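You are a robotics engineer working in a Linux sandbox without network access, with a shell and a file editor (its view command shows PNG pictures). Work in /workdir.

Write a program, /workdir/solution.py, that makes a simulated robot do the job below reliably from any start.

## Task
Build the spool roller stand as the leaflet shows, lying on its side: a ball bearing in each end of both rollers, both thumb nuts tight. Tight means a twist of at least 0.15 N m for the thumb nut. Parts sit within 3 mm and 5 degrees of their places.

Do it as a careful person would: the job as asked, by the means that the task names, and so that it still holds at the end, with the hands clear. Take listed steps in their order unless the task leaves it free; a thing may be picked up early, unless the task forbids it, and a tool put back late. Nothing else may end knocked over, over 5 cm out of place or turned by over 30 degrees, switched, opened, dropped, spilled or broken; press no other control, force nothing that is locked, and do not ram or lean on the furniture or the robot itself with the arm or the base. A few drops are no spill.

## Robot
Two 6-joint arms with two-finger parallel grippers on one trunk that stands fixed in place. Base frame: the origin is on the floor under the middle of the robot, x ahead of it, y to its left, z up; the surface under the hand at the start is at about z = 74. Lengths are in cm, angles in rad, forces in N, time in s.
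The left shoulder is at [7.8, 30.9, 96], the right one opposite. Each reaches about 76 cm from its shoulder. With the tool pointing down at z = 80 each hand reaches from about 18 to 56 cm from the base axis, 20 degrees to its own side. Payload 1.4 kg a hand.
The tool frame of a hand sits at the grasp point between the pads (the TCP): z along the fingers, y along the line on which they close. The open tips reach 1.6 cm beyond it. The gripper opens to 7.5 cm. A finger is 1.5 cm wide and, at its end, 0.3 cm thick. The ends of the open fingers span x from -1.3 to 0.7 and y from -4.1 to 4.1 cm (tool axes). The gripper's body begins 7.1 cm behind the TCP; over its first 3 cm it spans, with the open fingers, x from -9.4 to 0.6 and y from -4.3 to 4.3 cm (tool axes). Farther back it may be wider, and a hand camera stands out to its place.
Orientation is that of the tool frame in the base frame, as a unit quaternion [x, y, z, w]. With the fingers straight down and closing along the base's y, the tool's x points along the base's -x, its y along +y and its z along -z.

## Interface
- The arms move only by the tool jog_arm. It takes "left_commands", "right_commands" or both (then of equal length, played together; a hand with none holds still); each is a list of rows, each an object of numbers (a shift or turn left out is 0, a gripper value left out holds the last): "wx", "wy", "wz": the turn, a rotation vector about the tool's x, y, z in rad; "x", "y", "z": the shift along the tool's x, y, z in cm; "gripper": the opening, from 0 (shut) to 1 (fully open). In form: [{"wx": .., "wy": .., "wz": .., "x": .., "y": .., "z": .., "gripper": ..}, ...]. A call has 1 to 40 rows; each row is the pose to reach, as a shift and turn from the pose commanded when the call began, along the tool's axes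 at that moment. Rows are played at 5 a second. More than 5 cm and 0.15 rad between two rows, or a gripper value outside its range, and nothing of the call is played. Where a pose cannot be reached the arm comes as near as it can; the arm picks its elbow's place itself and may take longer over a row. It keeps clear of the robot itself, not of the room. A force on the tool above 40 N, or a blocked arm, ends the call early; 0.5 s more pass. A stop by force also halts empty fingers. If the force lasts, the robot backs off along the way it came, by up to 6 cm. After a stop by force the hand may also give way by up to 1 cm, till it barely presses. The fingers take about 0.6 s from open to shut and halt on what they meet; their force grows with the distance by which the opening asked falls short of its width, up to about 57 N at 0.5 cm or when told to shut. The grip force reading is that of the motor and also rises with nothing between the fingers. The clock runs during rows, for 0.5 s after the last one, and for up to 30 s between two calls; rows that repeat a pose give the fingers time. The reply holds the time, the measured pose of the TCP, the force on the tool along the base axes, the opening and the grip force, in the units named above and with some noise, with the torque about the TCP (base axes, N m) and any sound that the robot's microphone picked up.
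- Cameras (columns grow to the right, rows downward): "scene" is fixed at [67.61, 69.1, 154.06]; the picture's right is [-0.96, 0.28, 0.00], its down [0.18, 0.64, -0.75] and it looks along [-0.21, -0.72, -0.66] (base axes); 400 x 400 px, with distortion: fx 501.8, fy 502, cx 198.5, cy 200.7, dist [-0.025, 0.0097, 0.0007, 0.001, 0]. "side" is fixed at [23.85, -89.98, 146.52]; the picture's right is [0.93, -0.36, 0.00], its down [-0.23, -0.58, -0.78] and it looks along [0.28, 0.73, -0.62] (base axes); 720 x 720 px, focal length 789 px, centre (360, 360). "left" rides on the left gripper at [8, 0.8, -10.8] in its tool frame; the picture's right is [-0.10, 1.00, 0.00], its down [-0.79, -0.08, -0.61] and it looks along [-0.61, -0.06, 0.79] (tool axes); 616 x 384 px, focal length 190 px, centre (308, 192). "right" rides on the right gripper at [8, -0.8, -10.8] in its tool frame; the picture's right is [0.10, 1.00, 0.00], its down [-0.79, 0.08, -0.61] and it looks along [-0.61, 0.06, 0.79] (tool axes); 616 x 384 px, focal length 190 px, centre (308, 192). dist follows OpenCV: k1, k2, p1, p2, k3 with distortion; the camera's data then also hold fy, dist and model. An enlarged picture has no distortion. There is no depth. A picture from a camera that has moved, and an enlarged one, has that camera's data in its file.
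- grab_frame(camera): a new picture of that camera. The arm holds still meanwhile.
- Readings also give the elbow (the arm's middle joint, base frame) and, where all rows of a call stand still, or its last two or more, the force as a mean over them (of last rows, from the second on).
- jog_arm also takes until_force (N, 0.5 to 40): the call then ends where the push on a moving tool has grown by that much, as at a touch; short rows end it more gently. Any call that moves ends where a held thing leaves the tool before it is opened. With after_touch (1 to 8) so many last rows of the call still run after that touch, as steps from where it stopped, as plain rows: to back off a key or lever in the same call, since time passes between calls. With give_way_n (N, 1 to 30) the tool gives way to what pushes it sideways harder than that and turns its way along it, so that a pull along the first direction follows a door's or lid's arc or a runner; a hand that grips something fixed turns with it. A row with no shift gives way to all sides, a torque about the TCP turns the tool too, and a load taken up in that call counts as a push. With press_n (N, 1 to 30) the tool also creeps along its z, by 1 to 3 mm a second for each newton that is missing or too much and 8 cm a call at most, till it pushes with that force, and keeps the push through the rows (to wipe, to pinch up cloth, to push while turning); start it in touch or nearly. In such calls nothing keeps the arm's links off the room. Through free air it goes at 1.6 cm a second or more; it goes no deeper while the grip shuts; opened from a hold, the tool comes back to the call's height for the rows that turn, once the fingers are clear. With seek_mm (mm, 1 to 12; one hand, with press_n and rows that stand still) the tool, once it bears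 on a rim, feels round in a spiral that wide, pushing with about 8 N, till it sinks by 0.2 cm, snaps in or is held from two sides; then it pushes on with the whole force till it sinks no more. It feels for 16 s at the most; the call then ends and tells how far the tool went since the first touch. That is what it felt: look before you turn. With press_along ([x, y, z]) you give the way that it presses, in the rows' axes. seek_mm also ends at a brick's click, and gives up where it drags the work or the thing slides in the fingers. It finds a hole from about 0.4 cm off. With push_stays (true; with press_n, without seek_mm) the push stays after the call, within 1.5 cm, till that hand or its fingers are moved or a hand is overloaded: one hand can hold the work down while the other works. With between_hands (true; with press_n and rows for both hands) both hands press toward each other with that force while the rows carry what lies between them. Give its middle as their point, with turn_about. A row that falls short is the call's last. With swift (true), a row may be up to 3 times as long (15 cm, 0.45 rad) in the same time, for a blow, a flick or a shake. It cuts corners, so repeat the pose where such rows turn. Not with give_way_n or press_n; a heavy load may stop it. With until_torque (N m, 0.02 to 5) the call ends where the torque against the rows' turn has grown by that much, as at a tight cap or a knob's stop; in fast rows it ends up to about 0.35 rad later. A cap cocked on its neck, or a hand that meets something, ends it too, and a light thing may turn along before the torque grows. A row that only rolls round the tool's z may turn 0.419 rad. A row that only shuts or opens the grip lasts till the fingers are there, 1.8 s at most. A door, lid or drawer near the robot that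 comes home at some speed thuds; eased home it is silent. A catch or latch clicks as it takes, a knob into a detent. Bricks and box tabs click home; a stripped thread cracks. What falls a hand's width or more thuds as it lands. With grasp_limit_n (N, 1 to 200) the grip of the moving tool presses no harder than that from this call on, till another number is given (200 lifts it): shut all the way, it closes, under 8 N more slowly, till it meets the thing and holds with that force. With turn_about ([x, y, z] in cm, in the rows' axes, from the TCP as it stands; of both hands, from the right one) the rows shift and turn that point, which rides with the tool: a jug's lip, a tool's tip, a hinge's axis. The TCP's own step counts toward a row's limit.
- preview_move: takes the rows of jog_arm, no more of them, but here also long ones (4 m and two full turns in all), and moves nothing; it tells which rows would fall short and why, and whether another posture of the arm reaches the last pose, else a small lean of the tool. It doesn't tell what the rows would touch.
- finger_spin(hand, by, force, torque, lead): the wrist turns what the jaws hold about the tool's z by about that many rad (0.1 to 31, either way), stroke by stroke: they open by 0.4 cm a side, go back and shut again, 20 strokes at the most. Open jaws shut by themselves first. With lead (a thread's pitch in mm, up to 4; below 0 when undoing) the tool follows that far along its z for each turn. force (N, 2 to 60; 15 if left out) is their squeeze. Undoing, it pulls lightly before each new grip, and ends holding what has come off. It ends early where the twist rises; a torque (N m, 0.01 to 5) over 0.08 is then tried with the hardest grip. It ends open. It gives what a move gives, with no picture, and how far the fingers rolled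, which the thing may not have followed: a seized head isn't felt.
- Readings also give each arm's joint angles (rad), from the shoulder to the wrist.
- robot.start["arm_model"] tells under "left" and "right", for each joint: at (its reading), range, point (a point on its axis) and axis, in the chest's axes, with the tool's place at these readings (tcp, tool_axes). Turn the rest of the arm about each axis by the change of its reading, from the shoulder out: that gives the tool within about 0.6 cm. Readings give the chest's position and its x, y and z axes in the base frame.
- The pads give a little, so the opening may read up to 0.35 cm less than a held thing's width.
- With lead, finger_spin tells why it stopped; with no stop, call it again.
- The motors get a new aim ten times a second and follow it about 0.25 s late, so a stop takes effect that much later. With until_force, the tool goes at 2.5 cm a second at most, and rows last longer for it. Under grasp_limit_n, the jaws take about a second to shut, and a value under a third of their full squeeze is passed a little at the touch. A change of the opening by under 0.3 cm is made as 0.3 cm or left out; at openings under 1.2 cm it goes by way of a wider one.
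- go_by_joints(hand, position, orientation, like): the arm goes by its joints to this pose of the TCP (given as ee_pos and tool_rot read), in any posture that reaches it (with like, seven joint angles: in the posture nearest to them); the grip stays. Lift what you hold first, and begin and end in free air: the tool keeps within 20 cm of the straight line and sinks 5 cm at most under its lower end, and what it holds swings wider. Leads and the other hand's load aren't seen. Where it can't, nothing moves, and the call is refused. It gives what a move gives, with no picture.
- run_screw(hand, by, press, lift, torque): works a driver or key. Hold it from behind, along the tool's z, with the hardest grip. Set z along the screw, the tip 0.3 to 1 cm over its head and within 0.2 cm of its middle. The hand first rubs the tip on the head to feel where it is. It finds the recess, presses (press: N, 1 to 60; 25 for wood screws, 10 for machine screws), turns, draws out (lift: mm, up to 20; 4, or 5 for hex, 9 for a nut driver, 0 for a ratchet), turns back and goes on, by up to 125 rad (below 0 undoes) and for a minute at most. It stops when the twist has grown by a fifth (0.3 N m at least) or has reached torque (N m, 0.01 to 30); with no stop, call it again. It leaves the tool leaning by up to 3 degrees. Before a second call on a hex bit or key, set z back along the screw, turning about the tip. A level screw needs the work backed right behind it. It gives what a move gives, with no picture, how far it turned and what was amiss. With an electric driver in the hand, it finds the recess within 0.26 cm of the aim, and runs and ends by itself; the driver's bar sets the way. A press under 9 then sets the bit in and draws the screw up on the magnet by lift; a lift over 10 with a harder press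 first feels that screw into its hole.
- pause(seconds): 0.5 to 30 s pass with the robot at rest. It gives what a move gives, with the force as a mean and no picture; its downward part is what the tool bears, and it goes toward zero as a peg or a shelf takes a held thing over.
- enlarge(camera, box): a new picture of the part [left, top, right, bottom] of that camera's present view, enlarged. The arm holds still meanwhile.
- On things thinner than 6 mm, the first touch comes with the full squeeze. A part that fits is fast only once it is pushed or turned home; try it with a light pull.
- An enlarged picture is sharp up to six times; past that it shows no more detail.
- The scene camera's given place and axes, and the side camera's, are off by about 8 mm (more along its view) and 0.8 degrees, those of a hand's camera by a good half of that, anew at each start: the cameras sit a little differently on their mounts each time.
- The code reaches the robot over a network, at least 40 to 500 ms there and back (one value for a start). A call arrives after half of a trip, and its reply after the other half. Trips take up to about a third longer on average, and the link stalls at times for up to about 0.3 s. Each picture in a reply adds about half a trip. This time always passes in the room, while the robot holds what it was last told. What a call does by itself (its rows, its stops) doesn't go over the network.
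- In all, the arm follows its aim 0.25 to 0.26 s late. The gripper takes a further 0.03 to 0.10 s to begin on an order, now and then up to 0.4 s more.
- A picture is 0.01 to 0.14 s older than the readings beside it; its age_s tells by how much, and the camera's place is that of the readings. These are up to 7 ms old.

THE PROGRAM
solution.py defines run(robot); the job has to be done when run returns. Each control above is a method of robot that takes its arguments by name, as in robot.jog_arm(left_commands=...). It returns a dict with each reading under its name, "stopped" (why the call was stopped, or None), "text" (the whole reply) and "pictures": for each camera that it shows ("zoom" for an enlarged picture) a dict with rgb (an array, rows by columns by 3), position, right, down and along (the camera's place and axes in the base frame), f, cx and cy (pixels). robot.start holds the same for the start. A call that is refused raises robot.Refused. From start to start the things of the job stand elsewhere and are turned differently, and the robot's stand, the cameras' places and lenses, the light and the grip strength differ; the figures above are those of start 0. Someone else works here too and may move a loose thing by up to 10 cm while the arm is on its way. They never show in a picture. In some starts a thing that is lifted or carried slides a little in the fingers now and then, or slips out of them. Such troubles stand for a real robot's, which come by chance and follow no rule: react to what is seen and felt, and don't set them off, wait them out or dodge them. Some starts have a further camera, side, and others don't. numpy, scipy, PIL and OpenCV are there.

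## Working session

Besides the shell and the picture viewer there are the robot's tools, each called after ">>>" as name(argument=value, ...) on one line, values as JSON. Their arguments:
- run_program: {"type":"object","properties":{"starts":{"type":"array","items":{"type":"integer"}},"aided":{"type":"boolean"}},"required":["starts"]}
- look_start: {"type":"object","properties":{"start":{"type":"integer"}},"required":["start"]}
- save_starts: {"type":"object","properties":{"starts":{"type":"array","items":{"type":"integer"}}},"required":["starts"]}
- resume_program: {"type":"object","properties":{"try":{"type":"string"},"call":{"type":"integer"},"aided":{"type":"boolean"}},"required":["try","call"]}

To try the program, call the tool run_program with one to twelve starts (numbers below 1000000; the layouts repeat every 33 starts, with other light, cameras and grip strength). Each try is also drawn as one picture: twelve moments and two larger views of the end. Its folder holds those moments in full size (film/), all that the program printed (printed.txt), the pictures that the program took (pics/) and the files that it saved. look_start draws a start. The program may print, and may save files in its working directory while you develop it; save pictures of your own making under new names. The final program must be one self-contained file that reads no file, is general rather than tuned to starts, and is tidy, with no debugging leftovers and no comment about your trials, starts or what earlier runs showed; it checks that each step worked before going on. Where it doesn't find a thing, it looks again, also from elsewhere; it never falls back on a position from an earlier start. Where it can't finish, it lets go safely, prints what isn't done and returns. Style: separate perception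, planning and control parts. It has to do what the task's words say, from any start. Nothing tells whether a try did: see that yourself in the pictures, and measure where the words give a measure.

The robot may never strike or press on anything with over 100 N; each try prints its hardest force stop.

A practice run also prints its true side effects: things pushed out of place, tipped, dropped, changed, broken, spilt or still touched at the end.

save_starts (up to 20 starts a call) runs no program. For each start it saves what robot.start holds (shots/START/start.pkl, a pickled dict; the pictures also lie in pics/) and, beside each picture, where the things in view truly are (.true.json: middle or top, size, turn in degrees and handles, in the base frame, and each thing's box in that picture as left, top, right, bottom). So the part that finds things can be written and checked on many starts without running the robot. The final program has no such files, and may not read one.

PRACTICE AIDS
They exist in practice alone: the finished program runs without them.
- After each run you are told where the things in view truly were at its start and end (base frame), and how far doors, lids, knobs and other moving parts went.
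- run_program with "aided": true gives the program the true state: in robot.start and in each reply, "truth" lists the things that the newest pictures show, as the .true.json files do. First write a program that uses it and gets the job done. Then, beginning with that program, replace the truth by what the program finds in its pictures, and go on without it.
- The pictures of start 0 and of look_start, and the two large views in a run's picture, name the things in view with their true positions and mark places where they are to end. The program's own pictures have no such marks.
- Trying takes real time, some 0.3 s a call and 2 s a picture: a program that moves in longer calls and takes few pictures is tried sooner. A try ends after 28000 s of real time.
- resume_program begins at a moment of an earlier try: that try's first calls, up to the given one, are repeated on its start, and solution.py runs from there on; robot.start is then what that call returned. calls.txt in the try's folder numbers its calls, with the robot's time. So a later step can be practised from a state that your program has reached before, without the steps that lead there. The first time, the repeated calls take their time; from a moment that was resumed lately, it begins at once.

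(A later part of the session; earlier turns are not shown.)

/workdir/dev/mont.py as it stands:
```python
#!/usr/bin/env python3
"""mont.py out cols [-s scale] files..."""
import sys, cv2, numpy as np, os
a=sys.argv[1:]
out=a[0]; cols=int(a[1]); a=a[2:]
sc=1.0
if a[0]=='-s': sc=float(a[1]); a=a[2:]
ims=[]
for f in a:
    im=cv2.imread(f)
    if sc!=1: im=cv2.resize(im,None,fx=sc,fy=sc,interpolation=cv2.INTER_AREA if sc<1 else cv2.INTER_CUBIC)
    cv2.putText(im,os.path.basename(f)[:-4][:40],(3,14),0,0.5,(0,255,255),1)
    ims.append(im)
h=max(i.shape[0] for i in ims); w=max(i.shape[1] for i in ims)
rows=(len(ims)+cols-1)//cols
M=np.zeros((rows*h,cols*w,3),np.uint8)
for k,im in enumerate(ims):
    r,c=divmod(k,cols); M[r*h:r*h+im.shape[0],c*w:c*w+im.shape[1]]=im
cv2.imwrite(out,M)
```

```bash
cd /workdir && for s in 208 210 211 213 214 215 223 224 227 228 230 206; do echo "== $s"; grep -E "TROUBLE|RECOVER|search|forget|found|STOPPED|REAIM|reach|NEW|truth:" runs/037_start$s/log.txt | cut -c1-170 | head -30; done
```

```text
== 208
   NEW [1] leaflet [73.0, 1.7, 87.3] y-78 t0
   NEW [27] pla filament spool [77.0, -60.0, 77.2] y130 t0
   NEW [49] axle plate [38.5, 0.1, 80.2] y-90 t0
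   NEW [51] axle plate [38.5, 0.0, 79.0] y-90 t0
   NEW [72] ball bearing [38.6, -5.2, 76.0] y-65 t0
   NEW [102] ball bearing [38.7, 5.3, 75.3] y-177 t0
   NEW [121] cross brace [38.8, 0.1, 79.9] y-89 t0
   NEW [124] cross brace [38.8, 0.1, 78.6] y-89 t0
   NEW [151] flanged roller [38.9, -5.1, 78.9] y-40 t0
   NEW [178] flanged roller [38.8, 5.2, 78.8] y121 t0
  TROUBLE [235] Missing the bearing does not show in its seat < fit attempt drive run <module> _run_code _run_module_as_main
  RECOVER [235] False
  search [252] bearing [38.42  5.27 82.45]
   truth: [([38.7, 5.3, 82.5], 4), ([38.7, 5.3, 75.3], 0), ([38.9, -5.1, 82.1], 0), ([38.9, -5.1, 75.3], 0)]
  TROUBLE [280] Trouble a bearing is nowhere to be seen < search restock set_out recover attempt
  RECOVER [280] False
  search [297] bearing [38.42  5.27 82.45]
   truth: [([38.7, 5.3, 82.5], 4), ([38.7, 5.3, 75.3], 0), ([38.9, -5.1, 82.1], 0), ([38.9, -5.1, 75.3], 0)]
  TROUBLE [324] Trouble a bearing is nowhere to be seen < search restock set_out recover attempt
  RECOVER [324] True
  search [341] bearing [38.42  5.27 82.45]
   truth: [([38.7, 5.3, 82.5], 4), ([38.7, 5.3, 75.3], 0), ([38.9, -5.1, 82.1], 0), ([38.9, -5.1, 75.3], 0)]
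  TROUBLE [368] Trouble a bearing is nowhere to be seen < search restock set_out recover attempt
  RECOVER [368] False
  search [385] bearing [38.42  5.27 82.45]
   truth: [([38.7, 5.3, 82.5], 4), ([38.7, 5.3, 75.3], 0), ([38.9, -5.1, 82.1], 0), ([38.9, -5.1, 75.3], 0)]
  TROUBLE [412] Trouble a bearing is nowhere to be seen < search restock set_out recover attempt
  RECOVER [412] False
  search [429] bearing [38.42  5.27 82.45]
   truth: [([38.7, 5.3, 82.5], 4), ([38.7, 5.3, 75.3], 0), ([38.9, -5.1, 82.1], 0), ([38.9, -5.1, 75.3], 0)]
== 210
   NEW [2] leaflet [69.3, 12.0, 87.3] y-87 t0
   NEW [27] pla filament spool [77.0, -50.0, 77.2] y130 t0
   NEW [52] axle plate [38.0, 0.3, 80.6] y-89 t1
   NEW [55] axle plate [38.2, 0.1, 79.1] y-89 t0
   NEW [86] ball bearing [38.2, -5.0, 75.3] y-164 t0
   NEW [111] ball bearing [38.0, 5.5, 75.3] y-167 t0
   NEW [129] cross brace [38.0, 0.3, 79.7] y-89 t0
   NEW [162] flanged roller [38.2, -5.0, 79.1] y-45 t0
   NEW [193] flanged roller [38.0, 5.5, 78.7] y125 t0
   REAIM [-0.27 -0.47 -0.61]
   REAIM [-0.1  -0.18 -0.24]
   NEW [356] cross brace [38.5, 0.1, 78.6] y-88 t0
   NEW [453] flanged roller [39.2, 5.4, 78.7] y124 t0
   NEW [453] ball bearing [39.2, 5.4, 75.3] y-169 t0
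== 211
   NEW [1] brace holder [57.4, -46.7, 74.6] y-60 t0
   NEW [14] leaflet [82.2, 0.2, 87.3] y-83 t0
   NEW [47] axle plate [37.9, -11.2, 79.0] y55 t0
   [47] jog_arm STOPPED: stopped in row 15 (right hand): the held thing left the tool; the commanded pose is now the measured one
  TROUBLE [47] Trouble the axle plate has left the fingers < check_load send follow arrive travel come_down
  RECOVER [47] False
  search [52] axle plate [36.84 -9.11 86.73]
   truth: [([37.9, -11.2, 79.0], 0), ([53.3, -24.5, 75.6], 0), ([53.3, -24.5, 74.6], 0)]
  found axle plate [ 37.41 -10.85  74.  ]
   NEW [66] axle plate [40.3, -6.7, 79.0] y60 t0
   [66] jog_arm STOPPED: stopped in row 7 (right hand): the held thing left the tool; the commanded pose is now the measured one
  TROUBLE [66] Trouble the axle plate has left the fingers < check_load send follow arrive travel come_down
  RECOVER [66] False
  search [71] axle plate [ 37.48 -10.78  85.88]
   truth: [([40.3, -6.7, 79.0], 0), ([53.3, -24.5, 75.6], 0), ([53.3, -24.5, 74.6], 0)]
  found axle plate [39.84 -6.39 74.  ]
   NEW [89] axle plate [36.5, -6.2, 80.0] y90 t0
   NEW [115] ball bearing [36.4, -11.5, 75.3] y-109 t0
   NEW [138] ball bearing [36.4, -1.0, 75.9] y-104 t1
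   NEW [146] pla filament spool [82.0, -65.0, 77.2] y130 t0
   NEW [160] cross brace [36.4, -6.2, 79.7] y-90 t0
   NEW [193] flanged roller [36.5, -11.5, 78.9] y17 t0
   NEW [218] flanged roller [36.5, -1.1, 78.7] y-42 t0
   NEW [353] cross brace [36.7, -6.6, 78.6] y-89 t0
   NEW [375] axle plate [37.1, -6.6, 79.0] y91 t0
   NEW [431] ball bearing [37.5, -1.3, 75.3] y-104 t0
   NEW [446] ball bearing [37.6, -11.7, 75.3] y-110 t1
   NEW [456] flanged roller [37.7, -1.3, 78.7] y-43 t0
   NEW [459] flanged roller [37.7, -11.7, 78.7] y16 t1
   NEW [483] cross brace [37.9, -6.5, 78.6] y-91 t0
== 213
   NEW [2] leaflet [70.5, -8.5, 87.3] y-97 t0
   NEW [27] pla filament spool [72.0, -55.0, 77.2] y130 t0
   NEW [52] axle plate [37.7, -3.2, 79.9] y-97 t1
   NEW [78] ball bearing [37.0, -8.5, 75.9] y-129 t1
   NEW [113] ball bearing [38.9, 2.0, 75.3] y-161 t0
   NEW [131] cross brace [38.0, -3.1, 79.8] y-100 t0
   NEW [146] cross brace [38.0, -3.1, 78.6] y-100 t0
   NEW [154] flanged roller [45.5, 15.8, 77.7] y-91 t0
  forget [156] roller [39.25 12.27 74.03]
  TROUBLE [156] Missing a part is not where it was < come_down reach_for pick fetch
  RECOVER [156] False
  search [163] roller [39.25 12.27 74.03]
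   truth: [([45.5, 15.8, 77.7], 0), ([33.7, 42.1, 77.7], 0)]
  found roller [44.83 15.06 74.  ]
   NEW [178] flanged roller [32.5, 36.1, 76.3] y-17 t84
   [178] jog_arm STOPPED: stopped in row 7 (left hand): the held thing left the tool; the commanded pose is now the measured one
  TROUBLE [178] Trouble the roller has left the fingers < check_load send follow arrive travel approach
  RECOVER [178] False
  search [186] roller [34.28 41.21 86.68]
   truth: [([45.5, 15.8, 77.7], 0), ([32.5, 36.1, 76.3], 84)]
  found roller [31.9  35.39 74.  ]
   NEW [212] flanged roller [37.0, -8.3, 78.9] y-118 t0
   NEW [247] axle plate [38.0, 1.7, 79.1] y-79 t0
   NEW [247] ball bearing [37.1, 6.9, 75.3] y-140 t0
   NEW [247] flanged roller [39.0, -3.4, 78.7] y-97 t0
   NEW [247] ball bearing [39.0, -3.4, 75.3] y-109 t0
   NEW [247] cross brace [37.7, 1.6, 78.7] y-79 t5
  TROUBLE [251] Missing the roller does not show in the fingers < locate_load measure level_reached insert fit attempt
   NEW [252] axle plate [37.2, 3.1, 79.0] y-71 t0
   NEW [252] ball bearing [35.5, 8.1, 75.3] y-132 t0
== 214
   NEW [2] leaflet [72.9, -3.4, 87.3] y-90 t0
   NEW [35] pla filament spool [77.0, -55.0, 77.2] y130 t0
   NEW [59] axle plate [43.8, -2.2, 80.1] y-106 t0
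   NEW [82] ball bearing [42.4, -7.1, 75.9] y-96 t1
   NEW [111] ball bearing [45.3, 2.9, 75.3] y-90 t0
   NEW [129] cross brace [43.8, -2.2, 79.8] y-106 t0
   NEW [141] cross brace [43.9, -2.0, 78.6] y-106 t0
   NEW [180] flanged roller [42.5, -7.0, 78.9] y141 t0
   NEW [209] flanged roller [45.3, 2.8, 78.8] y-73 t1
   NEW [392] axle plate [44.3, -2.3, 79.0] y-105 t0
   NEW [454] ball bearing [46.7, 2.5, 75.3] y-93 t1
   NEW [454] flanged roller [46.6, 2.5, 78.7] y-77 t1
   NEW [454] ball bearing [43.4, -7.4, 75.3] y-101 t1
== 215
   NEW [2] leaflet [75.8, 12.6, 87.3] y-79 t0
   NEW [28] pla filament spool [77.0, -45.0, 77.2] y130 t0
   NEW [52] axle plate [39.8, 0.1, 79.9] y91 t1
   NEW [81] ball bearing [39.8, -5.3, 75.3] y-119 t0
   NEW [109] ball bearing [40.1, 5.4, 75.3] y-121 t0
   NEW [127] cross brace [39.8, 0.2, 79.8] y-92 t0
   NEW [130] cross brace [39.9, 0.2, 78.6] y-92 t0
   NEW [157] flanged roller [39.9, -5.1, 79.0] y-18 t0
   NEW [185] flanged roller [40.1, 5.3, 78.7] y-56 t0
   NEW [331] axle plate [40.6, 0.1, 79.0] y90 t0
   [351] jog_arm: right hand out of reach, approached as far as the arm can: row 1 (row 1: the arm can't take that pose from this posture; short by 0.0 cm and 0.07 rad)
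   NEW [407] flanged roller [41.3, 5.4, 78.7] y-59 t0
   NEW [407] cross brace [41.1, 0.2, 78.6] y-92 t0
   NEW [410] ball bearing [41.4, 5.4, 75.3] y-124 t0
   NEW [413] ball bearing [41.0, -5.0, 75.3] y-123 t1
   NEW [419] flanged roller [41.1, -5.0, 78.7] y-20 t1
== 223
   NEW [1] brace holder [53.1, -32.5, 74.6] y-113 t0
   NEW [2] leaflet [74.5, 1.7, 87.3] y-92 t0
   NEW [28] pla filament spool [77.0, -50.0, 77.2] y130 t0
   NEW [49] axle plate [44.1, 0.1, 80.8] y97 t4
   NEW [52] axle plate [44.1, 0.1, 79.1] y96 t1
   NEW [77] ball bearing [43.6, 5.3, 75.3] y-112 t0
   NEW [102] ball bearing [44.6, -5.0, 75.3] y-143 t0
   NEW [121] cross brace [44.1, 0.2, 79.8] y-85 t0
   NEW [139] cross brace [44.1, 0.2, 78.6] y-85 t0
   NEW [162] flanged roller [43.7, 5.3, 78.8] y12 t0
   NEW [196] flanged roller [44.7, -5.1, 78.7] y75 t1
   [383] jog_arm: left hand out of reach, approached as far as the arm can: row 1 (row 1: the arm can't take that pose from this posture; short by 0.0 cm and 0.07 rad)
   NEW [427] ball bearing [44.8, 5.5, 75.3] y-113 t0
   NEW [430] axle plate [45.3, 0.4, 79.0] y95 t0
   NEW [430] cross brace [45.3, 0.3, 78.6] y-85 t0
   NEW [433] ball bearing [45.8, -4.8, 75.3] y-144 t0
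   NEW [436] flanged roller [44.9, 5.5, 78.7] y11 t0
   NEW [442] flanged roller [45.9, -4.8, 78.7] y75 t0
== 224
   NEW [16] leaflet [79.8, -12.3, 87.3] y-94 t0
   NEW [51] axle plate [37.7, -6.3, 80.1] y83 t0
   NEW [77] ball bearing [37.0, -11.5, 75.3] y-161 t0
   NEW [100] ball bearing [38.2, -1.1, 75.9] y-134 t1
   NEW [108] pla filament spool [82.0, -65.0, 77.2] y130 t0
   NEW [122] cross brace [37.6, -6.4, 79.7] y-97 t0
   NEW [145] flanged roller [55.6, 8.7, 77.7] y-126 t0
  forget [147] roller [55.37 16.5  74.  ]
  TROUBLE [147] Missing the roller is not where it was < locate reach_for pick fetch
  RECOVER [147] False
  search [154] roller [55.37 16.5  74.  ]
   truth: [([55.7, 2.5, 77.7], 0), ([55.6, 8.7, 77.7], 0)]
  found roller [55.05  9.   74.  ]
   NEW [177] flanged roller [36.9, -11.5, 79.1] y-170 t1
   NEW [211] flanged roller [38.2, -1.2, 78.7] y52 t0
   NEW [427] cross brace [38.1, -6.4, 78.6] y-99 t0
   NEW [435] axle plate [38.2, -6.4, 79.0] y81 t0
   NEW [453] ball bearing [39.3, -1.3, 75.3] y-138 t0
   NEW [462] flanged roller [39.4, -1.3, 78.7] y49 t0
== 227
   NEW [2] plate rest [57.4, -15.9, 74.6] y-120 t0
   NEW [27] pla filament spool [77.0, -50.0, 77.2] y130 t0
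  search [36] bearing [45.  0. 74.]
   truth: [([38.6, 39.9, 75.9], 0), ([37.5, 29.6, 75.9], 0), ([38.1, 34.8, 75.9], 0), ([37.0, 24.4, 75.9], 0)]
  found bearing [36.25 24.6  75.6 ]
   NEW [57] axle plate [38.5, -0.2, 80.0] y-91 t0
   NEW [85] ball bearing [38.2, -5.3, 75.3] y-119 t0
   NEW [116] ball bearing [38.5, 5.1, 75.3] y165 t0
   NEW [135] cross brace [38.3, -0.2, 79.8] y-92 t0
   NEW [141] cross brace [38.3, -0.1, 78.6] y-92 t0
   NEW [176] flanged roller [38.2, -5.4, 78.8] y-88 t0
   NEW [216] flanged roller [38.4, 5.1, 78.7] y151 t1
   NEW [478] axle plate [39.2, -0.1, 79.0] y-92 t0
   NEW [489] flanged roller [39.6, 5.1, 78.7] y150 t0
   NEW [498] ball bearing [39.7, 5.1, 75.3] y164 t0
   NEW [510] cross brace [39.5, -0.2, 78.6] y-92 t0
== 228
   NEW [28] pla filament spool [72.0, -60.0, 77.2] y130 t0
   NEW [51] axle plate [38.6, 0.3, 80.0] y-89 t1
   NEW [78] ball bearing [38.6, -5.1, 75.3] y-56 t0
   NEW [105] ball bearing [38.5, 5.3, 75.3] y-59 t0
   NEW [123] cross brace [38.6, 0.2, 79.9] y-90 t0
   NEW [126] cross brace [38.6, 0.2, 78.7] y-90 t0
   NEW [161] flanged roller [38.7, -5.1, 79.3] y-45 t1
   NEW [197] flanged roller [38.5, 5.2, 78.7] y-1 t0
   NEW [363] axle plate [39.1, -0.2, 79.0] y-89 t0
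   NEW [446] flanged roller [39.8, -5.2, 78.7] y-46 t1
   NEW [446] ball bearing [39.8, -5.2, 75.3] y-56 t1
   NEW [452] flanged roller [39.7, 5.1, 78.7] y-1 t0
   NEW [455] ball bearing [39.7, 5.1, 75.3] y-61 t0
   NEW [455] cross brace [39.8, 0.0, 78.6] y-89 t0
== 230
   NEW [2] leaflet [75.7, 8.4, 87.3] y-93 t0
   NEW [27] pla filament spool [77.0, -55.0, 77.2] y130 t0
   NEW [50] axle plate [44.6, -0.8, 80.8] y-99 t1
   NEW [53] axle plate [45.1, -1.0, 79.0] y-98 t0
   NEW [80] ball bearing [44.6, -6.6, 75.3] y-127 t0
   NEW [103] ball bearing [46.0, 3.8, 75.9] y-127 t0
   NEW [124] cross brace [45.3, -1.3, 79.8] y-99 t0
   NEW [128] cross brace [45.3, -1.3, 78.6] y-99 t0
   NEW [155] flanged roller [44.6, -6.5, 79.1] y-31 t1
   NEW [186] flanged roller [46.1, 3.7, 79.2] y65 t0
   NEW [389] thumb nut [38.4, -10.5, 74.7] y-76 t0
  forget [391] thumb nut [ 41.74 -16.56  73.99]
  TROUBLE [391] Missing the thumb nut is not where it was < locate reach_for pick fetch
  RECOVER [391] False
  search [399] thumb nut [ 41.74 -16.56  73.99]
   truth: [([45.1, -6.8, 84.0], 0), ([38.4, -10.5, 74.7], 0)]
  found thumb nut [ 38.42 -10.77  74.  ]
   NEW [431] axle plate [46.2, -1.6, 79.1] y-98 t0
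   NEW [431] ball bearing [47.0, 3.5, 75.3] y-128 t0
   NEW [436] flanged roller [47.2, 3.5, 78.7] y65 t0
   NEW [440] flanged roller [45.8, -6.8, 78.7] y-33 t0
   NEW [440] ball bearing [45.8, -6.8, 75.3] y-128 t0
   NEW [440] cross brace [46.5, -1.6, 78.6] y-98 t0
== 206
   NEW [28] pla filament spool [72.0, -60.0, 77.2] y130 t0
   NEW [51] axle plate [42.4, 0.3, 79.9] y-90 t0
   NEW [81] ball bearing [42.2, -4.9, 76.0] y-77 t0
   NEW [105] ball bearing [42.3, 5.6, 75.9] y-63 t0
   NEW [127] cross brace [42.4, 0.4, 79.8] y-91 t0
   NEW [146] cross brace [42.3, 0.5, 78.6] y-91 t0
   NEW [170] flanged roller [42.4, -4.7, 79.0] y-46 t0
   NEW [204] flanged roller [42.4, 5.6, 79.3] y103 t1
   NEW [426] ball bearing [43.4, 5.5, 75.3] y-65 t0
   NEW [427] axle plate [43.2, 0.3, 79.0] y-92 t0
   NEW [430] ball bearing [43.2, -4.9, 75.3] y-80 t0
   NEW [430] flanged roller [43.5, 5.5, 78.7] y101 t0
   NEW [436] cross brace [43.5, 0.4, 78.6] y-92 t0
   NEW [460] flanged roller [43.6, -4.9, 78.7] y-50 t1
```

```bash
cd /workdir && W=190 dev/lg 037 208 205 256 f | cut -c1-190 | tail -70
```

```text
awk: fatal: cannot open file `/workdir/runs/031_start208/log.txt' for reading: No such file or directory
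```

```bash
cd /workdir && W=170 dev/lg 037 213 213 300 | cut -c1-170 | head -110
```

```text
awk: fatal: cannot open file `/workdir/runs/031_start213/log.txt' for reading: No such file or directory
```

```bash
cd /workdir && cat dev/lg; W=190 dev/lg 37 208 205 256 f | cut -c1-190 | tail -70
```

```text
#!/bin/bash
# lg run start [from-step] [to-step] [f]
f=/workdir/runs/$(printf %03d $1)_start$2/log.txt
awk -v a=${3:-0} -v b=${4:-99} '/^STEP/{s=$2} s>=a&&s<=b' $f | { if [ -z "$5" ]; then grep -v "^   fit"; else cat; fi; } | grep -vE "^(== check|  File|    [~^a-z]|Traceback|During|$)" | grep -vE "jog_arm: stops so far: [0-9]+, the hardest at [0-9]+ N( \| stopped.*)?$" | sed -E 's/\[ +/[/g; s/ +\]/]/g; s/([^ ]) +/\1 /g' | cut -c 1-${W:-170}
```

```bash
cd /workdir && W=170 dev/lg 37 213 213 300 | cut -c1-170 | head -110
```

```text
(no output)
```

```bash
cd /workdir && W=170 dev/lg 37 208 8 8 f | head -64
```

```text
STEP 8 fitting a bearing
  pick [208] bearing left at [34.46 32.99 75.6] tilt 10 course 12 cost 0.0
   fit 149 [210] bearing 80/ 80 at [34.66 33.1 75.59] d [-0.12 0.2 -0.01] [0.15 0.09 0.05] sd [0.19 0.27 0.29]
   fit 150 [212] bearing 80/ 80 at [34.51 33.01 75.63] d [-0.02 0.05 0.04] [-0.59 -0.13 0.] sd [0.24 0.3 0.2]
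   fit 151 [215] bearing 80/ 80 at [34.49 33.02 75.65] d [-0.01 -0.02 0.06] [-0.4 -0.19 0.01] sd [0.13 0.2 0.17]
   pick miss [0.49 0.14 0.07 -0.19 -0.05 -0.22] F[-0.1, 0.1, 1.6] w3.76
   fit 152 [218] bearing 65/ 65 at [34.74 33.01 78.22] d [-0.04 0.14 0.02] [0.66 -0.06 0.] sd [0.09 0.3 0.3]
   in hand [-0.47 1.88 0.34 0.61 -0.08 -0.25] F[-0.2, 0.0, -1.6] w2.04
   fit 153 [221] bearing 65/ 65 at [38.45 5.2 85.58] d [-0.01 0.04 -0.03] [0.29 -0.05 0.] sd [0.09 0.29 0.3]
   fit 154 [221] axle plate 601/678 at [38.39 0.14 73.98] d [0.07 0.08 -0.03] [0.08 0.06 -0.32] sd [0.33 0.34 0.18]
   offset [221] [0.7 1.48 39.04 0.26 0.09 -0.09]
   fit 155 [224] bearing 65/ 65 at [38.47 5.3 84.66] d [-0. 0.01 -0.01] [0.05 -0.11 0.] sd [0.09 0.3 0.3]
   fit 156 [224] axle plate 559/622 at [38.44 0.17 74.] d [0.03 -0.02 -0.01] [0.04 0.07 0.07] sd [0.11 0.11 0.1]
   offset [224] [0.31 0.9 29.68 0.36 -0.11 0.19]
   fit 157 [227] bearing 65/ 65 at [38.4 5.4 84.53] d [-0. 0.01 -0.] [0.1 -0.01 0.] sd [0.09 0.3 0.3]
   fit 158 [227] axle plate 559/607 at [38.44 0.15 74.] d [-0.01 -0.01 -0.] [-0.01 -0.08 0.08] sd [0.09 0.1 0.08]
   offset [227] [-0.08 -0.36 28.32 -0.19 -0.14 0.29]
   lowered 1.70 at 1.73 [0.63 -0.66] F[0.1, 1.5, 1.8] w2.04
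   lowered 0.75 at 0.79 [0.65 -0.56] F[0.2, -0.2, 0.9] w2.04
   fit 159 [231] bearing 46/ 46 at [38.51 5.31 82.46] d [-0.01 0.04 -0.02] [1.11 0.24 -0.] sd [0.09 0.3 0.3]
   fit 160 [231] axle plate 613/665 at [38.45 0.14 73.99] d [-0.01 -0.01 -0.01] [0.03 0.08 0.02] sd [0.25 0.26 0.19]
   offset [231] [-0.25 0.86 7.82 0.98 0.21 0.28]
   fit 161 [235] axle plate 696/863 at [38.46 0.14 74.14] d [-0.02 -0.02 0.14] [-0.07 0.15 -0.03] sd [0.26 0.27 0.18]
   on stand bearing [-0.23 0.03 5.18 -2.17 2.5 -0.]
  TROUBLE [235] Missing the bearing does not show in its seat < fit attempt drive run <module> _run_code _run_module_as_main
  RECOVER [235] False
   fit 162 [243] axle plate 771/1007 at [38.34 0.23 74.] d [0.04 0.08 -0.01] [0.07 -0.03 0.29] sd [0.31 0.32 0.17]
   on stand bearing [-0.17 -0.25 4.53 0.14 -2.2 0.]
   fit 163 [246] axle plate 773/1012 at [38.41 0.21 74.02] d [-0. -0.01 0.02] [-0.01 0. 0.01] sd [0.15 0.15 0.08]
   on stand bearing [-0.17 -0.24 4.57 0.09 -2.1 0.]
   fit 164 [249] axle plate 765/1011 at [38.41 0.2 74.03] d [-0. -0.01 0.02] [-0.03 0.03 0.] sd [0.15 0.15 0.07]
   on stand bearing [-0.15 -0.25 4.51 0.09 -2.04 0.]
   fit 165 [252] axle plate 492/544 at [38.6 0.01 74.28] d [-0.19 -0.18 0.28] [-0.26 0.14 -0.04] sd [0.34 0.34 0.12]
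  stand at [252] [38.49 0.08 74.01] 91
  search [252] bearing [38.42 5.27 82.45]
   truth: [([38.7, 5.3, 82.5], 4), ([38.7, 5.3, 75.3], 0), ([38.9, -5.1, 82.1], 0), ([38.9, -5.1, 75.3], 0)]
   fit 166 [264] bearing 13/ 23 at [68.86 -3.98 76.7] d [-2.54 -0.14 1.9] [-0.15 0.5 -0.14] sd [1.16 1.07 0.75]
   fit 167 [265] bearing 0/ 0 at [71.69 -6.85 74.8] d [-6.57 -0.18 0.] [0. 0. 0.] sd [1.16 1.07 0.75]
   fit 168 [278] bearing 32/ 80 at [65.74 -2.48 74.75] d [1.02 2.28 -0.05] [0.23 -0.05 -0.29] sd [1.12 1.08 0.75]
  TROUBLE [280] Trouble a bearing is nowhere to be seen < search restock set_out recover attempt
  RECOVER [280] False
   fit 169 [288] axle plate 776/1008 at [38.39 0.18 74.04] d [0.11 0.1 0.03] [-0.04 0.08 -0.07] sd [0.3 0.31 0.17]
   on stand bearing [-0.11 -0.24 4.42 -0.06 -1.97 0.]
   fit 170 [291] axle plate 782/1013 at [38.39 0.19 74.01] d [0.01 -0.01 0.] [-0.03 0.04 0.01] sd [0.15 0.15 0.08]
   on stand bearing [-0.14 -0.24 4.49 0.03 -2.05 0.]
   fit 171 [294] axle plate 776/1014 at [38.39 0.2 74.] d [-0. -0.01 -0.] [-0.02 0.05 -0.] sd [0.15 0.15 0.07]
   on stand bearing [-0.12 -0.25 4.46 0.01 -2.08 0.]
   fit 172 [297] axle plate 505/561 at [38.36 0.24 74.12] d [0.03 0.02 0.11] [-0.09 -0.09 0.03] sd [0.34 0.34 0.12]
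  stand at [297] [38.34 0.2 74.01] 91
  search [297] bearing [38.42 5.27 82.45]
   truth: [([38.7, 5.3, 82.5], 4), ([38.7, 5.3, 75.3], 0), ([38.9, -5.1, 82.1], 0), ([38.9, -5.1, 75.3], 0)]
   fit 173 [313] bearing 41/ 80 at [63.08 12.83 74.43] d [0.18 -0.07 -0.37] [-0.15 -0.41 0.01] sd [1.17 1.07 0.75]
  TROUBLE [324] Trouble a bearing is nowhere to be seen < search restock set_out recover attempt
  RECOVER [324] True
   fit 174 [332] axle plate 781/1014 at [38.34 0.18 73.99] d [-0.02 -0. -0.02] [0.08 0.01 -0.04] sd [0.3 0.31 0.17]
   on stand bearing [-0.17 -0.28 4.54 0.2 -2.2 0.]
   fit 175 [335] axle plate 787/1016 at [38.39 0.17 74.01] d [-0.01 -0.02 0.] [0.01 0.04 0.] sd [0.15 0.15 0.08]
   on stand bearing [-0.13 -0.28 4.49 0.08 -2.11 0.]
   fit 176 [338] axle plate 783/1016 at [38.4 0.18 74.02] d [-0. -0.01 0.01] [0. 0.03 0.01] sd [0.15 0.15 0.07]
   on stand bearing [-0.12 -0.27 4.5 0.08 -2.05 0.]
   fit 177 [341] axle plate 491/540 at [38.44 0.21 74.13] d [0.03 -0.04 0.12] [-0.19 -0.04 0.03] sd [0.34 0.34 0.12]
  stand at [341] [38.37 0.19 74.01] 91
  search [341] bearing [38.42 5.27 82.45]
   truth: [([38.7, 5.3, 82.5], 4), ([38.7, 5.3, 75.3], 0), ([38.9, -5.1, 82.1], 0), ([38.9, -5.1, 75.3], 0)]
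```

```bash
cd /workdir && W=170 dev/lg 37 213 6 6 | head -90
```

```text
STEP 6 fitting a roller
  pick [218] roller left at [31.9 35.38 74.] tilt -35 course 73 cost 0.5
   pick miss [0.04 0.14 1.62 -0.2 -0.26 -0.27] F[-2.7, -2.0, 1.3] w5.58
   in hand [-36.71 0.4 22.28 68.91 68.71 69.45] F[1.8, 1.3, -2.0] w3.56
   offset [233] [0.81 6.76 104.55 8.21 0.02 0.4]
   offset [236] [-0.36 0.86 95.34 0.08 0.08 0.04]
   offset [239] [0.85 1.22 96.57 0.87 0. 0.23]
   offset [242] [-1.04 -0.53 95.25 -0.29 0. -0.21]
   offset [245] [0.33 0.5 95.56 0.07 0.14 0.09]
   lowered 8.40 at 8.49 [2.38 -1.15] F[-0.8, 1.4, 3.2] w3.56
   NEW [247] axle plate [38.0, 1.7, 79.1] y-79 t0
   NEW [247] ball bearing [37.1, 6.9, 75.3] y-140 t0
   NEW [247] flanged roller [39.0, -3.4, 78.7] y-97 t0
   NEW [247] ball bearing [39.0, -3.4, 75.3] y-109 t0
   NEW [247] cross brace [37.7, 1.6, 78.7] y-79 t5
   lowered 1.10 at 2.84 [9.44 -9.84] F[0.3, -0.9, 6.0] w3.53
   lowered -0.10 at 1.31 [8.19 -7.28] F[0.4, -1.2, 6.1] w3.53
  TROUBLE [251] Missing the roller does not show in the fingers < locate_load measure level_reached insert fit attempt
   NEW [252] axle plate [37.2, 3.1, 79.0] y-71 t0
   NEW [252] ball bearing [35.5, 8.1, 75.3] y-132 t0
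   NEW [252] flanged roller [38.9, -1.9, 78.7] y-89 t0
   NEW [252] ball bearing [38.9, -1.8, 75.3] y-101 t0
   NEW [252] cross brace [36.5, 2.8, 78.6] y-71 t10
   lowered -0.40 at 0.24 [3.72 -3.33] F[0.9, 0.3, 2.3] w3.53
  TROUBLE [255] Missing the roller does not show in the fingers < locate_load measure level_reached insert fit attempt
   NEW [256] flanged roller [61.5, 12.9, 75.9] y-178 t90
  TROUBLE [260] Missing the roller does not show in its seat < fit attempt drive run <module> _run_code _run_module_as_main
  RECOVER [260] False
  stand at [282] [36.57 2.2 74.] 109
  search [282] roller [38.31 1.09 74.9]
   truth: [([38.8, -1.8, 78.7], 0), ([61.5, 12.9, 75.9], 90)]
  found roller [61.02 11.86 74.]
  pick [286] axle plate left at [36.57 2.22 74.] tilt 10 course -41 cost 0.0
   pick miss [-0.55 -0.12 -1.6 0.1 -0.35 -0.02] F[-0.5, 0.5, 0.8] w3.44
   in hand [0.53 0.15 -0.42 0.04 -0.22 -0.08] F[0.9, 0.1, -4.1] w0.68
  set down [(array([37., -2.]), 90)]
   LAG [297] left True {'aloft': np.True_} [4. 11. -25. 34. 18. 11.] [3. 7. -12. 15. 11. 9.]
   NEW [299] axle plate [37.5, -0.9, 80.8] y-90 t1
   NEW [301] axle plate [37.5, -1.0, 79.5] y-90 t1
   NEW [301] ball bearing [37.4, 4.2, 75.8] y-149 t1
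   NEW [301] flanged roller [37.5, -6.3, 79.2] y-108 t1
   NEW [301] ball bearing [37.5, -6.3, 75.8] y-120 t1
   NEW [301] cross brace [37.5, -1.1, 79.1] y-90 t1
  TROUBLE [305] Trouble no hand can take the roller < relay fetch fit attempt drive run <module>
  RECOVER [305] False
  stand at [312] [36.79 -1.86 74.] 90
  TROUBLE [312] Trouble no hand can take the roller < relay fetch fit attempt drive run <module>
  RECOVER [312] True
  stand at [319] [36.78 -1.89 74.] 90
  TROUBLE [319] Trouble no hand can take the roller < relay fetch fit attempt drive run <module>
  RECOVER [319] False
  stand at [326] [36.78 -1.9 74.] 90
  TROUBLE [326] Trouble no hand can take the roller < relay fetch fit attempt drive run <module>
  RECOVER [326] False
  stand at [333] [36.79 -1.87 74.] 90
  TROUBLE [333] Trouble no hand can take the roller < relay fetch fit attempt drive run <module>
  RECOVER [333] True
  stand at [340] [36.8 -1.9 74.] 90
  TROUBLE [340] Trouble no hand can take the roller < relay fetch fit attempt drive run <module>
         ^^^^^
                                                      ~~~~~~~~~~^
        seat.shape, lambda thing: self.planner.transfer(thing, seat.goal(stand), seat.rises))
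        ^^^^^^^^^^^^^^^^^^^^^^^^^^^^^^^^^^^^^^^^^^^^^^^^^^^^^^^^^^^^^^^^^^^^^^^^^^^^^^^^^^^^^
sol.Trouble: no hand can take the roller
```

```bash
cd /workdir && cat dev/pic.py; ls runs/037_start213/pics | sed -n '1,400p' | awk -F_ '$1>=243 && $1<=256' | grep png; grep -n "\[24[0-9]\]\|\[25[0-5]\]" runs/037_start213/log.txt | grep fit | cut -c1-170; grep -c "does not show in the fingers" runs/03[0-9]_*/log.txt | grep -v ":0"
```

```text
"""pic.py RUN START cols scale CALL... -> view/a.png (pictures taken at or just before these calls)"""
import sys,glob,re,cv2,numpy as np
def files(run,start):
    d=f'/workdir/runs/{int(run):03d}_start{start}'
    calls=[int(l.split()[0]) for l in open(d+'/calls.txt') if re.search('enlarge|grab_frame',l) and l.split()[0].isdigit()]
    fs=sorted([f for f in glob.glob(d+'/pics/*.png') if not f.split('/')[-1].startswith('000')],key=lambda f:int(f.split('/')[-1].split('_')[0]))
    return dict(zip(calls[-len(fs):],fs))
if __name__=='__main__':
    m=files(*sys.argv[1:3]); cols=int(sys.argv[3]); sc=float(sys.argv[4]); ims=[]
    for c in sys.argv[5:]:
        k=max(k for k in m if k<=int(c)); im=cv2.imread(m[k]); h,w=int(384*sc),int(616*sc)
        s=min(h/im.shape[0],w/im.shape[1]); im=cv2.resize(im,None,fx=s,fy=s,interpolation=cv2.INTER_AREA); o=np.zeros((h,w,3),np.uint8); o[:im.shape[0],:im.shape[1]]=im[:h,:w]
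        cv2.putText(o,str(k),(3,14),0,.5,(0,255,255)); ims.append(o)
    while len(ims)%cols: ims.append(ims[0]*0)
    cv2.imwrite('/workdir/view/a.png',np.vstack([np.hstack(ims[i:i+cols]) for i in range(0,len(ims),cols)]))
244_zoom.png
245_zoom.png
250_zoom.png
251_zoom.png
254_zoom.png
255_zoom.png
286:   fit 174 [242] roller      84/129 at [38.31  0.89 84.55] d [ 0.   -0.01 -0.  ] [-0.08 -0.04  0.  ] sd [0.08 0.79 0.3 ]
287:   fit 175 [242] axle plate 272/291 at [37.45 -4.14 74.02] d [-0.03 -0.04  0.02] [ 0.01 -0.09  0.02] sd [0.11 0.13 0.11]
289:   fit 176 [245] roller      84/129 at [38.42  0.99 84.6 ] d [-0.    0.02  0.01] [0.21 0.04 0.  ] sd [0.08 0.79 0.3 ]
290:   fit 177 [245] axle plate 280/296 at [37.46 -4.18 74.04] d [-0.06 -0.05  0.04] [-0.06 -0.03 -0.08] sd [0.1  0.1  0.09]
300:   fit 178 [250] roller      11/112 at [39.83 -0.88 75.72] d [-0.07 -0.82 -0.72] [-4.28  0.42  0.  ] sd [0.08 0.79 0.3 ]
301:   fit 179 [251] roller      35/112 at [38.02  2.84 75.45] d [-0.58  3.3  -0.73] [1.53 2.95 0.01] sd [0.25 2.36 0.9 ]
302:  TROUBLE [251] Missing the roller does not show in the fingers < locate_load measure level_reached insert fit attempt
309:   fit 180 [254] roller      11/125 at [38.5   1.53 74.97] d [-0.05  1.08 -0.28] [ 7.06  0.19 -0.  ] sd [0.08 0.79 0.3 ]
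310:   fit 181 [255] roller      15/ 95 at [35.67  8.76 76.04] d [-0.32  8.82  0.98] [42.45  0.44 -0.16] sd [0.25 2.36 0.9 ]
311:  TROUBLE [255] Missing the roller does not show in the fingers < locate_load measure level_reached insert fit attempt
runs/030_start14/log.txt:1
runs/030_start19/log.txt:1
runs/030_start20/log.txt:1
runs/030_start21/log.txt:1
runs/037_start213/log.txt:2
```

```bash
cd /workdir && python3 dev/pic.py 37 213 2 0.8 244 245 250 251 && grep -B6 -A3 "does not show in the fingers" runs/030_start{14,19,20,21}/log.txt | cut -c1-170 | grep -v "  fit.*axle"
```

```text
runs/030_start14/log.txt-   fit 192 [291] roller      82/114 at [50.25 -2.35 75.35] d [ 0.    0.   -0.01] [-0.12  0.05  0.  ] sd [0.21 0.73 0.3 ]
runs/030_start14/log.txt-   offset [291] [ 0.36  0.42  3.4   0.4   0.42 -0.36]
runs/030_start14/log.txt-   lowered 10.45 [  1.04   4.05 104.26   0.84   0.35  -0.2 ] F[-0.8, 0.4, -2.7] w3.61
runs/030_start14/log.txt-   fit 194 [294] roller      97/170 at [50.62 -2.56 85.45] d [-0.01 -0.01  0.02] [ 0.17 -0.02  0.  ] sd [0.21 0.73 0.3 ]
runs/030_start14/log.txt-   fit 195 [295] roller     100/170 at [50.62 -2.56 85.44] d [-0.01 -0.    0.01] [ 0.12 -0.    0.  ] sd [0.64 2.2  0.9 ]
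runs/030_start14/log.txt:  TROUBLE [295] Missing the roller does not show in the fingers < locate_load measure insert fit attempt drive
runs/030_start14/log.txt-  RECOVER [295] False
runs/030_start14/log.txt-  stand at [301] [48.6   2.55 74.  ] 110
--
runs/030_start19/log.txt-   fit 202 [287] roller     142/185 at [49.91 33.23 74.  ] d [ 0.06 -0.03 -0.01] [ 0.07 -0.28  0.03] sd [0.16 0.15 0.15]
runs/030_start19/log.txt-   pick miss [-0.28 -0.74  0.24  0.01 -0.09  0.04] F[-0.3, -0.1, 1.0] w5.64
runs/030_start19/log.txt-   fit 203 [290] roller     116/165 at [49.99 33.28 76.44] d [0.04 0.02 0.06] [ 0.17 -0.22  0.  ] sd [0.76 0.08 0.3 ]
runs/030_start19/log.txt-   in hand [ 0.85  0.17  0.73  0.17 -0.31  0.04] F[-0.3, -0.2, -2.5] w3.6
runs/030_start19/log.txt-   fit 204 [293] roller      94/163 at [35.23  2.8  85.15] d [-0.06  0.   -0.14] [-0.05 -0.52 -0.  ] sd [0.76 0.08 0.3 ]
runs/030_start19/log.txt-   fit 205 [294] roller      93/163 at [35.23  2.79 85.14] d [-0.07  0.   -0.16] [-0.02 -0.61  0.  ] sd [2.27 0.24 0.9 ]
runs/030_start19/log.txt:  TROUBLE [294] Missing the roller does not show in the fingers < locate_load measure approach insert fit attempt
runs/030_start19/log.txt-  RECOVER [294] False
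runs/030_start19/log.txt-  stand at [301] [35.55 -2.69 74.01] 92
--
runs/030_start20/log.txt-   fit 148 [190] thumb nut   84/ 86 at [ 61.35 -16.99  73.48] d [ 0.09  0.65 -0.52] [-1.37  0.5   0.08] sd [0.14 0.29 0.2 ]
runs/030_start20/log.txt-   fit 149 [192] roller     141/190 at [61.39  1.33 73.98] d [ 0.11  0.03 -0.02] [ 0.23  0.23 -0.02] sd [0.26 0.27 0.19]
runs/030_start20/log.txt-   fit 150 [195] roller     122/194 at [61.3   1.37 73.95] d [ 0.09  0.03 -0.06] [ 0.15  0.12 -0.03] sd [0.17 0.19 0.18]
runs/030_start20/log.txt-   pick miss [-0.37 -0.53 -2.86 -0.2   0.13 -0.23] F[1.5, 0.1, 0.9] w5.57
runs/030_start20/log.txt-   fit 151 [198] roller      77/172 at [61.77  1.01 76.39] d [ 0.04  0.02 -0.1 ] [-1.01 -2.14 -0.  ] sd [0.77 0.22 0.3 ]
runs/030_start20/log.txt-   fit 152 [199] roller      88/172 at [61.75  1.03 76.38] d [ 0.06  0.01 -0.12] [-1.61 -3.27  0.  ] sd [2.32 0.65 0.9 ]
runs/030_start20/log.txt:  TROUBLE [199] Missing the roller does not show in the fingers < locate_load pick fetch fit attempt
runs/030_start20/log.txt-  RECOVER [199] False
runs/030_start20/log.txt-  stand at [206] [40.08 -4.64 74.  ] 92
--
runs/030_start21/log.txt-   offset [120] [-0.3   0.58 87.3   0.22  0.08  0.06]
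runs/030_start21/log.txt-   lowered 2.00 [ 0.24 -0.68 21.98  0.09 -0.07  0.18] F[-1.1, 2.0, 0.7] w2.06
runs/030_start21/log.txt-   lowered 0.80 [ 1.36 -0.27 10.17  0.14  0.06  0.05] F[-0.1, 0.4, 0.7] w2.06
runs/030_start21/log.txt-   fit 121 [124] bearing     10/ 10 at [47.9   8.75 75.94] d [ 0.01 -0.01  0.02] [-0.71 -0.71 -0.  ] sd [0.22 0.22 0.3 ]
runs/030_start21/log.txt-   fit 122 [125] bearing      9/  9 at [47.71  8.84 76.06] d [ 0.15 -0.17  0.15] [-0.37 -0.4   0.  ] sd [0.65 0.65 0.9 ]
runs/030_start21/log.txt:  TROUBLE [125] Missing the bearing does not show in the fingers < locate_load measure level_reached insert fit attempt
runs/030_start21/log.txt-   NEW [126] ball bearing [48.8, 6.8, 75.3] y-86 t0
runs/030_start21/log.txt-   on stand bearing [ 0.02 -0.01  0.57 -0.01 -0.09 -0.  ]
```

View /workdir/view/a.png

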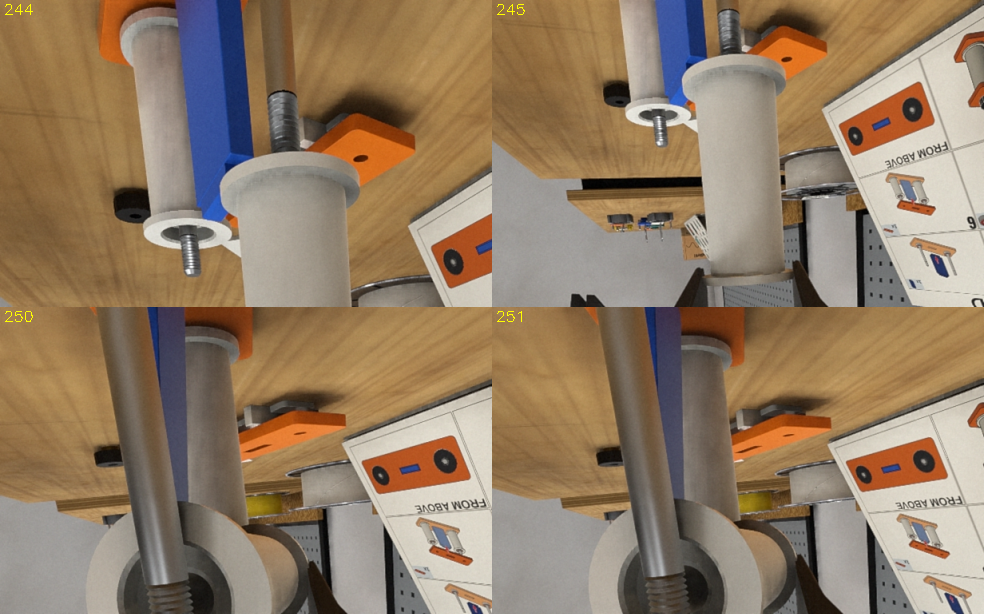

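```bash
cd /workdir && ls runs/037_start213/f | sed -n 1,200p | tr '\n' ' '; grep "roller" runs/037_start213/log.txt | grep fit | awk '$2>=160' | cut -c1-150; python3 dev/mont.py view/a.png 2 -s 1.0 runs/037_start213/f/17[046]_roller.jpg runs/037_start213/f/168_roller.jpg
```

```text
007.pkl 022.pkl 023.pkl 033.pkl 042.pkl 043.pkl 044.pkl 045.pkl 046.pkl 047.pkl 048.pkl 054.pkl 054_plate.jpg 055.pkl 056.pkl 057.pkl 061.pkl 069.pkl 070.pkl 071.pkl 081.pkl 133.pkl 134.pkl 134_roller.jpg 134_trouble.jpg 143_trouble.jpg 146.pkl 148_roller.jpg 165_roller.jpg 166_roller.jpg 167_roller.jpg 170_roller.jpg 172_roller.jpg 174_roller.jpg 176_roller.jpg 178.pkl 178_roller.jpg 179.pkl 179_roller.jpg 180.pkl 180_roller.jpg 181.pkl 181_roller.jpg 182.pkl 182_1_axle.jpg 182_axle.jpg 183.pkl 183_axle.jpg 183_trouble.jpg 184.pkl 184_1_axle.jpg 184_axle.jpg 185.pkl 185_axle.jpg 186.pkl 186_1_axle.jpg 186_axle.jpg 187.pkl 187_axle.jpg 188.pkl 188_1_axle.jpg 188_axle.jpg 189.pkl 189_axle.jpg 190.pkl 190_axle.jpg 195.pkl 196.pkl 197.pkl 198.pkl 199.pkl 200.pkl 208_trouble.jpg 209_trouble.jpg 210_trouble.jpg 211_trouble.jpg 212_trouble.jpg    fit 164 [221] roller     124/156 at [31.83 35.35 74.36] d [-0.04  0.06  0.36] [ 0.   -0.42 -0.59] sd [0.1  0.11 0.19]
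   fit 165 [223] roller     100/155 at [31.99 35.26 74.38] d [0.01 0.06 0.37] [-0.07 -0.36 -1.19] sd [0.26 0.24 0.16]
   fit 166 [226] roller      75/156 at [31.98 35.19 74.32] d [-0.01  0.02  0.3 ] [-0.04 -0.11 -0.13] sd [0.14 0.13 0.14]
   fit 167 [229] roller      83/136 at [31.04 31.86 78.24] d [ 0.02  0.17 -0.06] [-0.87 -0.06  0.  ] sd [0.08 0.78 0.3 ]
   fit 168 [233] roller     100/129 at [38.16  1.61 85.53] d [-0.01  0.38 -0.03] [7.71 0.01 0.  ] sd [0.08 0.78 0.31]
   fit 170 [236] roller      81/129 at [38.28  1.09 84.56] d [-0.  0. -0.] [0.15 0.05 0.  ] sd [0.08 0.79 0.3 ]
   fit 172 [239] roller      83/129 at [38.42  1.19 84.65] d [0.   0.11 0.04] [ 0.51  0.02 -0.  ] sd [0.08 0.79 0.3 ]
   fit 174 [242] roller      84/129 at [38.31  0.89 84.55] d [ 0.   -0.01 -0.  ] [-0.08 -0.04  0.  ] sd [0.08 0.79 0.3 ]
   fit 176 [245] roller      84/129 at [38.42  0.99 84.6 ] d [-0.    0.02  0.01] [0.21 0.04 0.  ] sd [0.08 0.79 0.3 ]
   fit 178 [250] roller      11/112 at [39.83 -0.88 75.72] d [-0.07 -0.82 -0.72] [-4.28  0.42  0.  ] sd [0.08 0.79 0.3 ]
   fit 179 [251] roller      35/112 at [38.02  2.84 75.45] d [-0.58  3.3  -0.73] [1.53 2.95 0.01] sd [0.25 2.36 0.9 ]
  TROUBLE [251] Missing the roller does not show in the fingers < locate_load measure level_reached insert fit attempt
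   fit 180 [254] roller      11/125 at [38.5   1.53 74.97] d [-0.05  1.08 -0.28] [ 7.06  0.19 -0.  ] sd [0.08 0.79 0.3 ]
   fit 181 [255] roller      15/ 95 at [35.67  8.76 76.04] d [-0.32  8.82  0.98] [42.45  0.44 -0.16] sd [0.25 2.36 0.9 ]
  TROUBLE [255] Missing the roller does not show in the fingers < locate_load measure level_reached insert fit attempt
  TROUBLE [260] Missing the roller does not show in its seat < fit attempt drive run <module> _run_code _run_module_as_main
   fit 195 [285] roller      17/146 at [18.6  -0.63 73.04] d [ 2.04  0.75 -0.96] [ 0.    0.   -0.07] sd [1.02 1.02 0.63]
   fit 196 [285] roller      47/184 at [ 16.3  -30.77  73.71] d [ 0.23 -0.8  -0.29] [-0.   -0.01  1.4 ] sd [1.04 1.05 0.64]
   fit 197 [285] roller      32/184 at [ 16.79 -27.43  74.26] d [-1.43 -1.29  0.26] [ 0.01 -0.   -4.24] sd [1.04 1.04 0.64]
   fit 198 [285] roller      30/188 at [ 16.31 -20.51  73.71] d [ 0.49 -0.81 -0.29] [-0.   -0.02  3.47] sd [1.03 1.03 0.64]
   fit 199 [285] roller      38/190 at [ 15.25 -16.83  74.36] d [-0.83  0.25  0.36] [ 0.01  0.04 -0.31] sd [1.03 1.03 0.64]
   fit 200 [285] roller      39/190 at [ 16.86 -11.11  74.49] d [-0.11 -1.36  0.49] [0.01 0.02 0.09] sd [1.03 1.02 0.63]
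   fit 201 [285] roller     143/154 at [60.92 11.8  74.18] d [-0.71 -0.04  0.18] [-0.02 -0.08 11.32] sd [1.04 1.03 0.64]
   fit 202 [286] roller     153/154 at [60.99 11.81 74.12] d [-0.68 -0.11  0.12] [-0.02 -0.08 11.4 ] sd [1.04 1.03 0.64]
  TROUBLE [305] Trouble no hand can take the roller < relay fetch fit attempt drive run <module>
  TROUBLE [312] Trouble no hand can take the roller < relay fetch fit attempt drive run <module>
  TROUBLE [319] Trouble no hand can take the roller < relay fetch fit attempt drive run <module>
  TROUBLE [326] Trouble no hand can take the roller < relay fetch fit attempt drive run <module>
  TROUBLE [333] Trouble no hand can take the roller < relay fetch fit attempt drive run <module>
  TROUBLE [340] Trouble no hand can take the roller < relay fetch fit attempt drive run <module>[ WARN:0@0.021] global loadsave.cpp:275 findDecoder imread_('runs/037_start213/f/168_roller.jpg'): can't open/read file: check file path/integrity
Traceback (most recent call last):
  File "/workdir/dev/mont.py", line 14, in <module>
    h=max(i.shape[0] for i in ims); w=max(i.shape[1] for i in ims)
  File "/workdir/dev/mont.py", line 14, in <genexpr>
    h=max(i.shape[0] for i in ims); w=max(i.shape[1] for i in ims)
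          ^^^^^^^
AttributeError: 'NoneType' object has no attribute 'shape'
```

View /workdir/view/a.png

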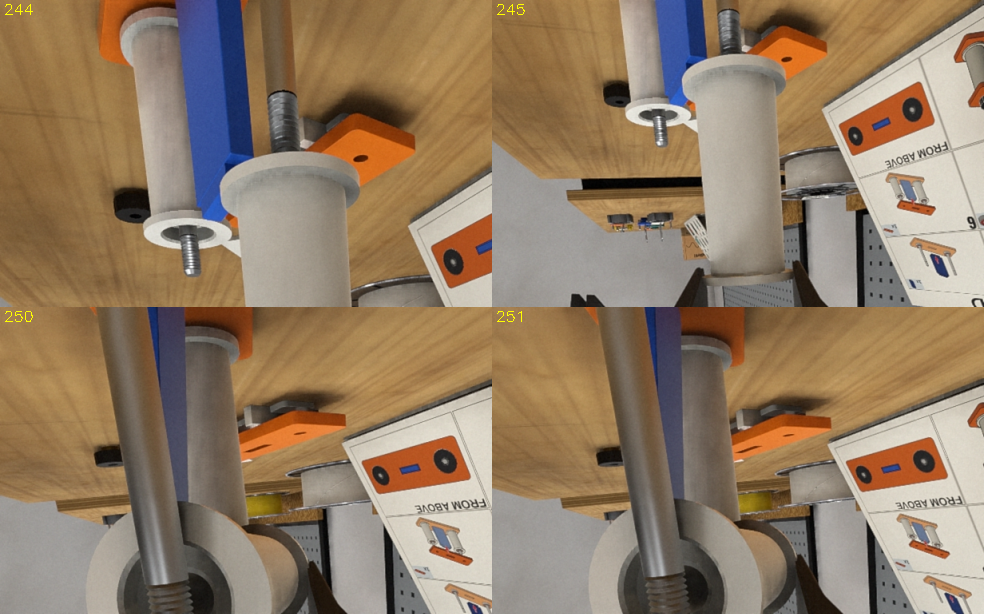

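```bash
cd /workdir && python3 dev/mont.py view/a.png 2 -s 0.9 runs/037_start213/f/17[06]_roller.jpg runs/037_start213/f/16[67]_roller.jpg; grep -n "24[4-9]\b" runs/037_start213/calls.txt | head
```

```text
110:110 245.2 s jog_arm
111:111 245.3 s enlarge
112:112 245.5 s enlarge
113:113 247.8 s jog_arm
114:114 249.2 s jog_arm
115:115 249.4 s enlarge
116:116 249.6 s enlarge
244:244 504.5 s enlarge
245:245 504.6 s enlarge
246:246 507.8 s jog_arm
```

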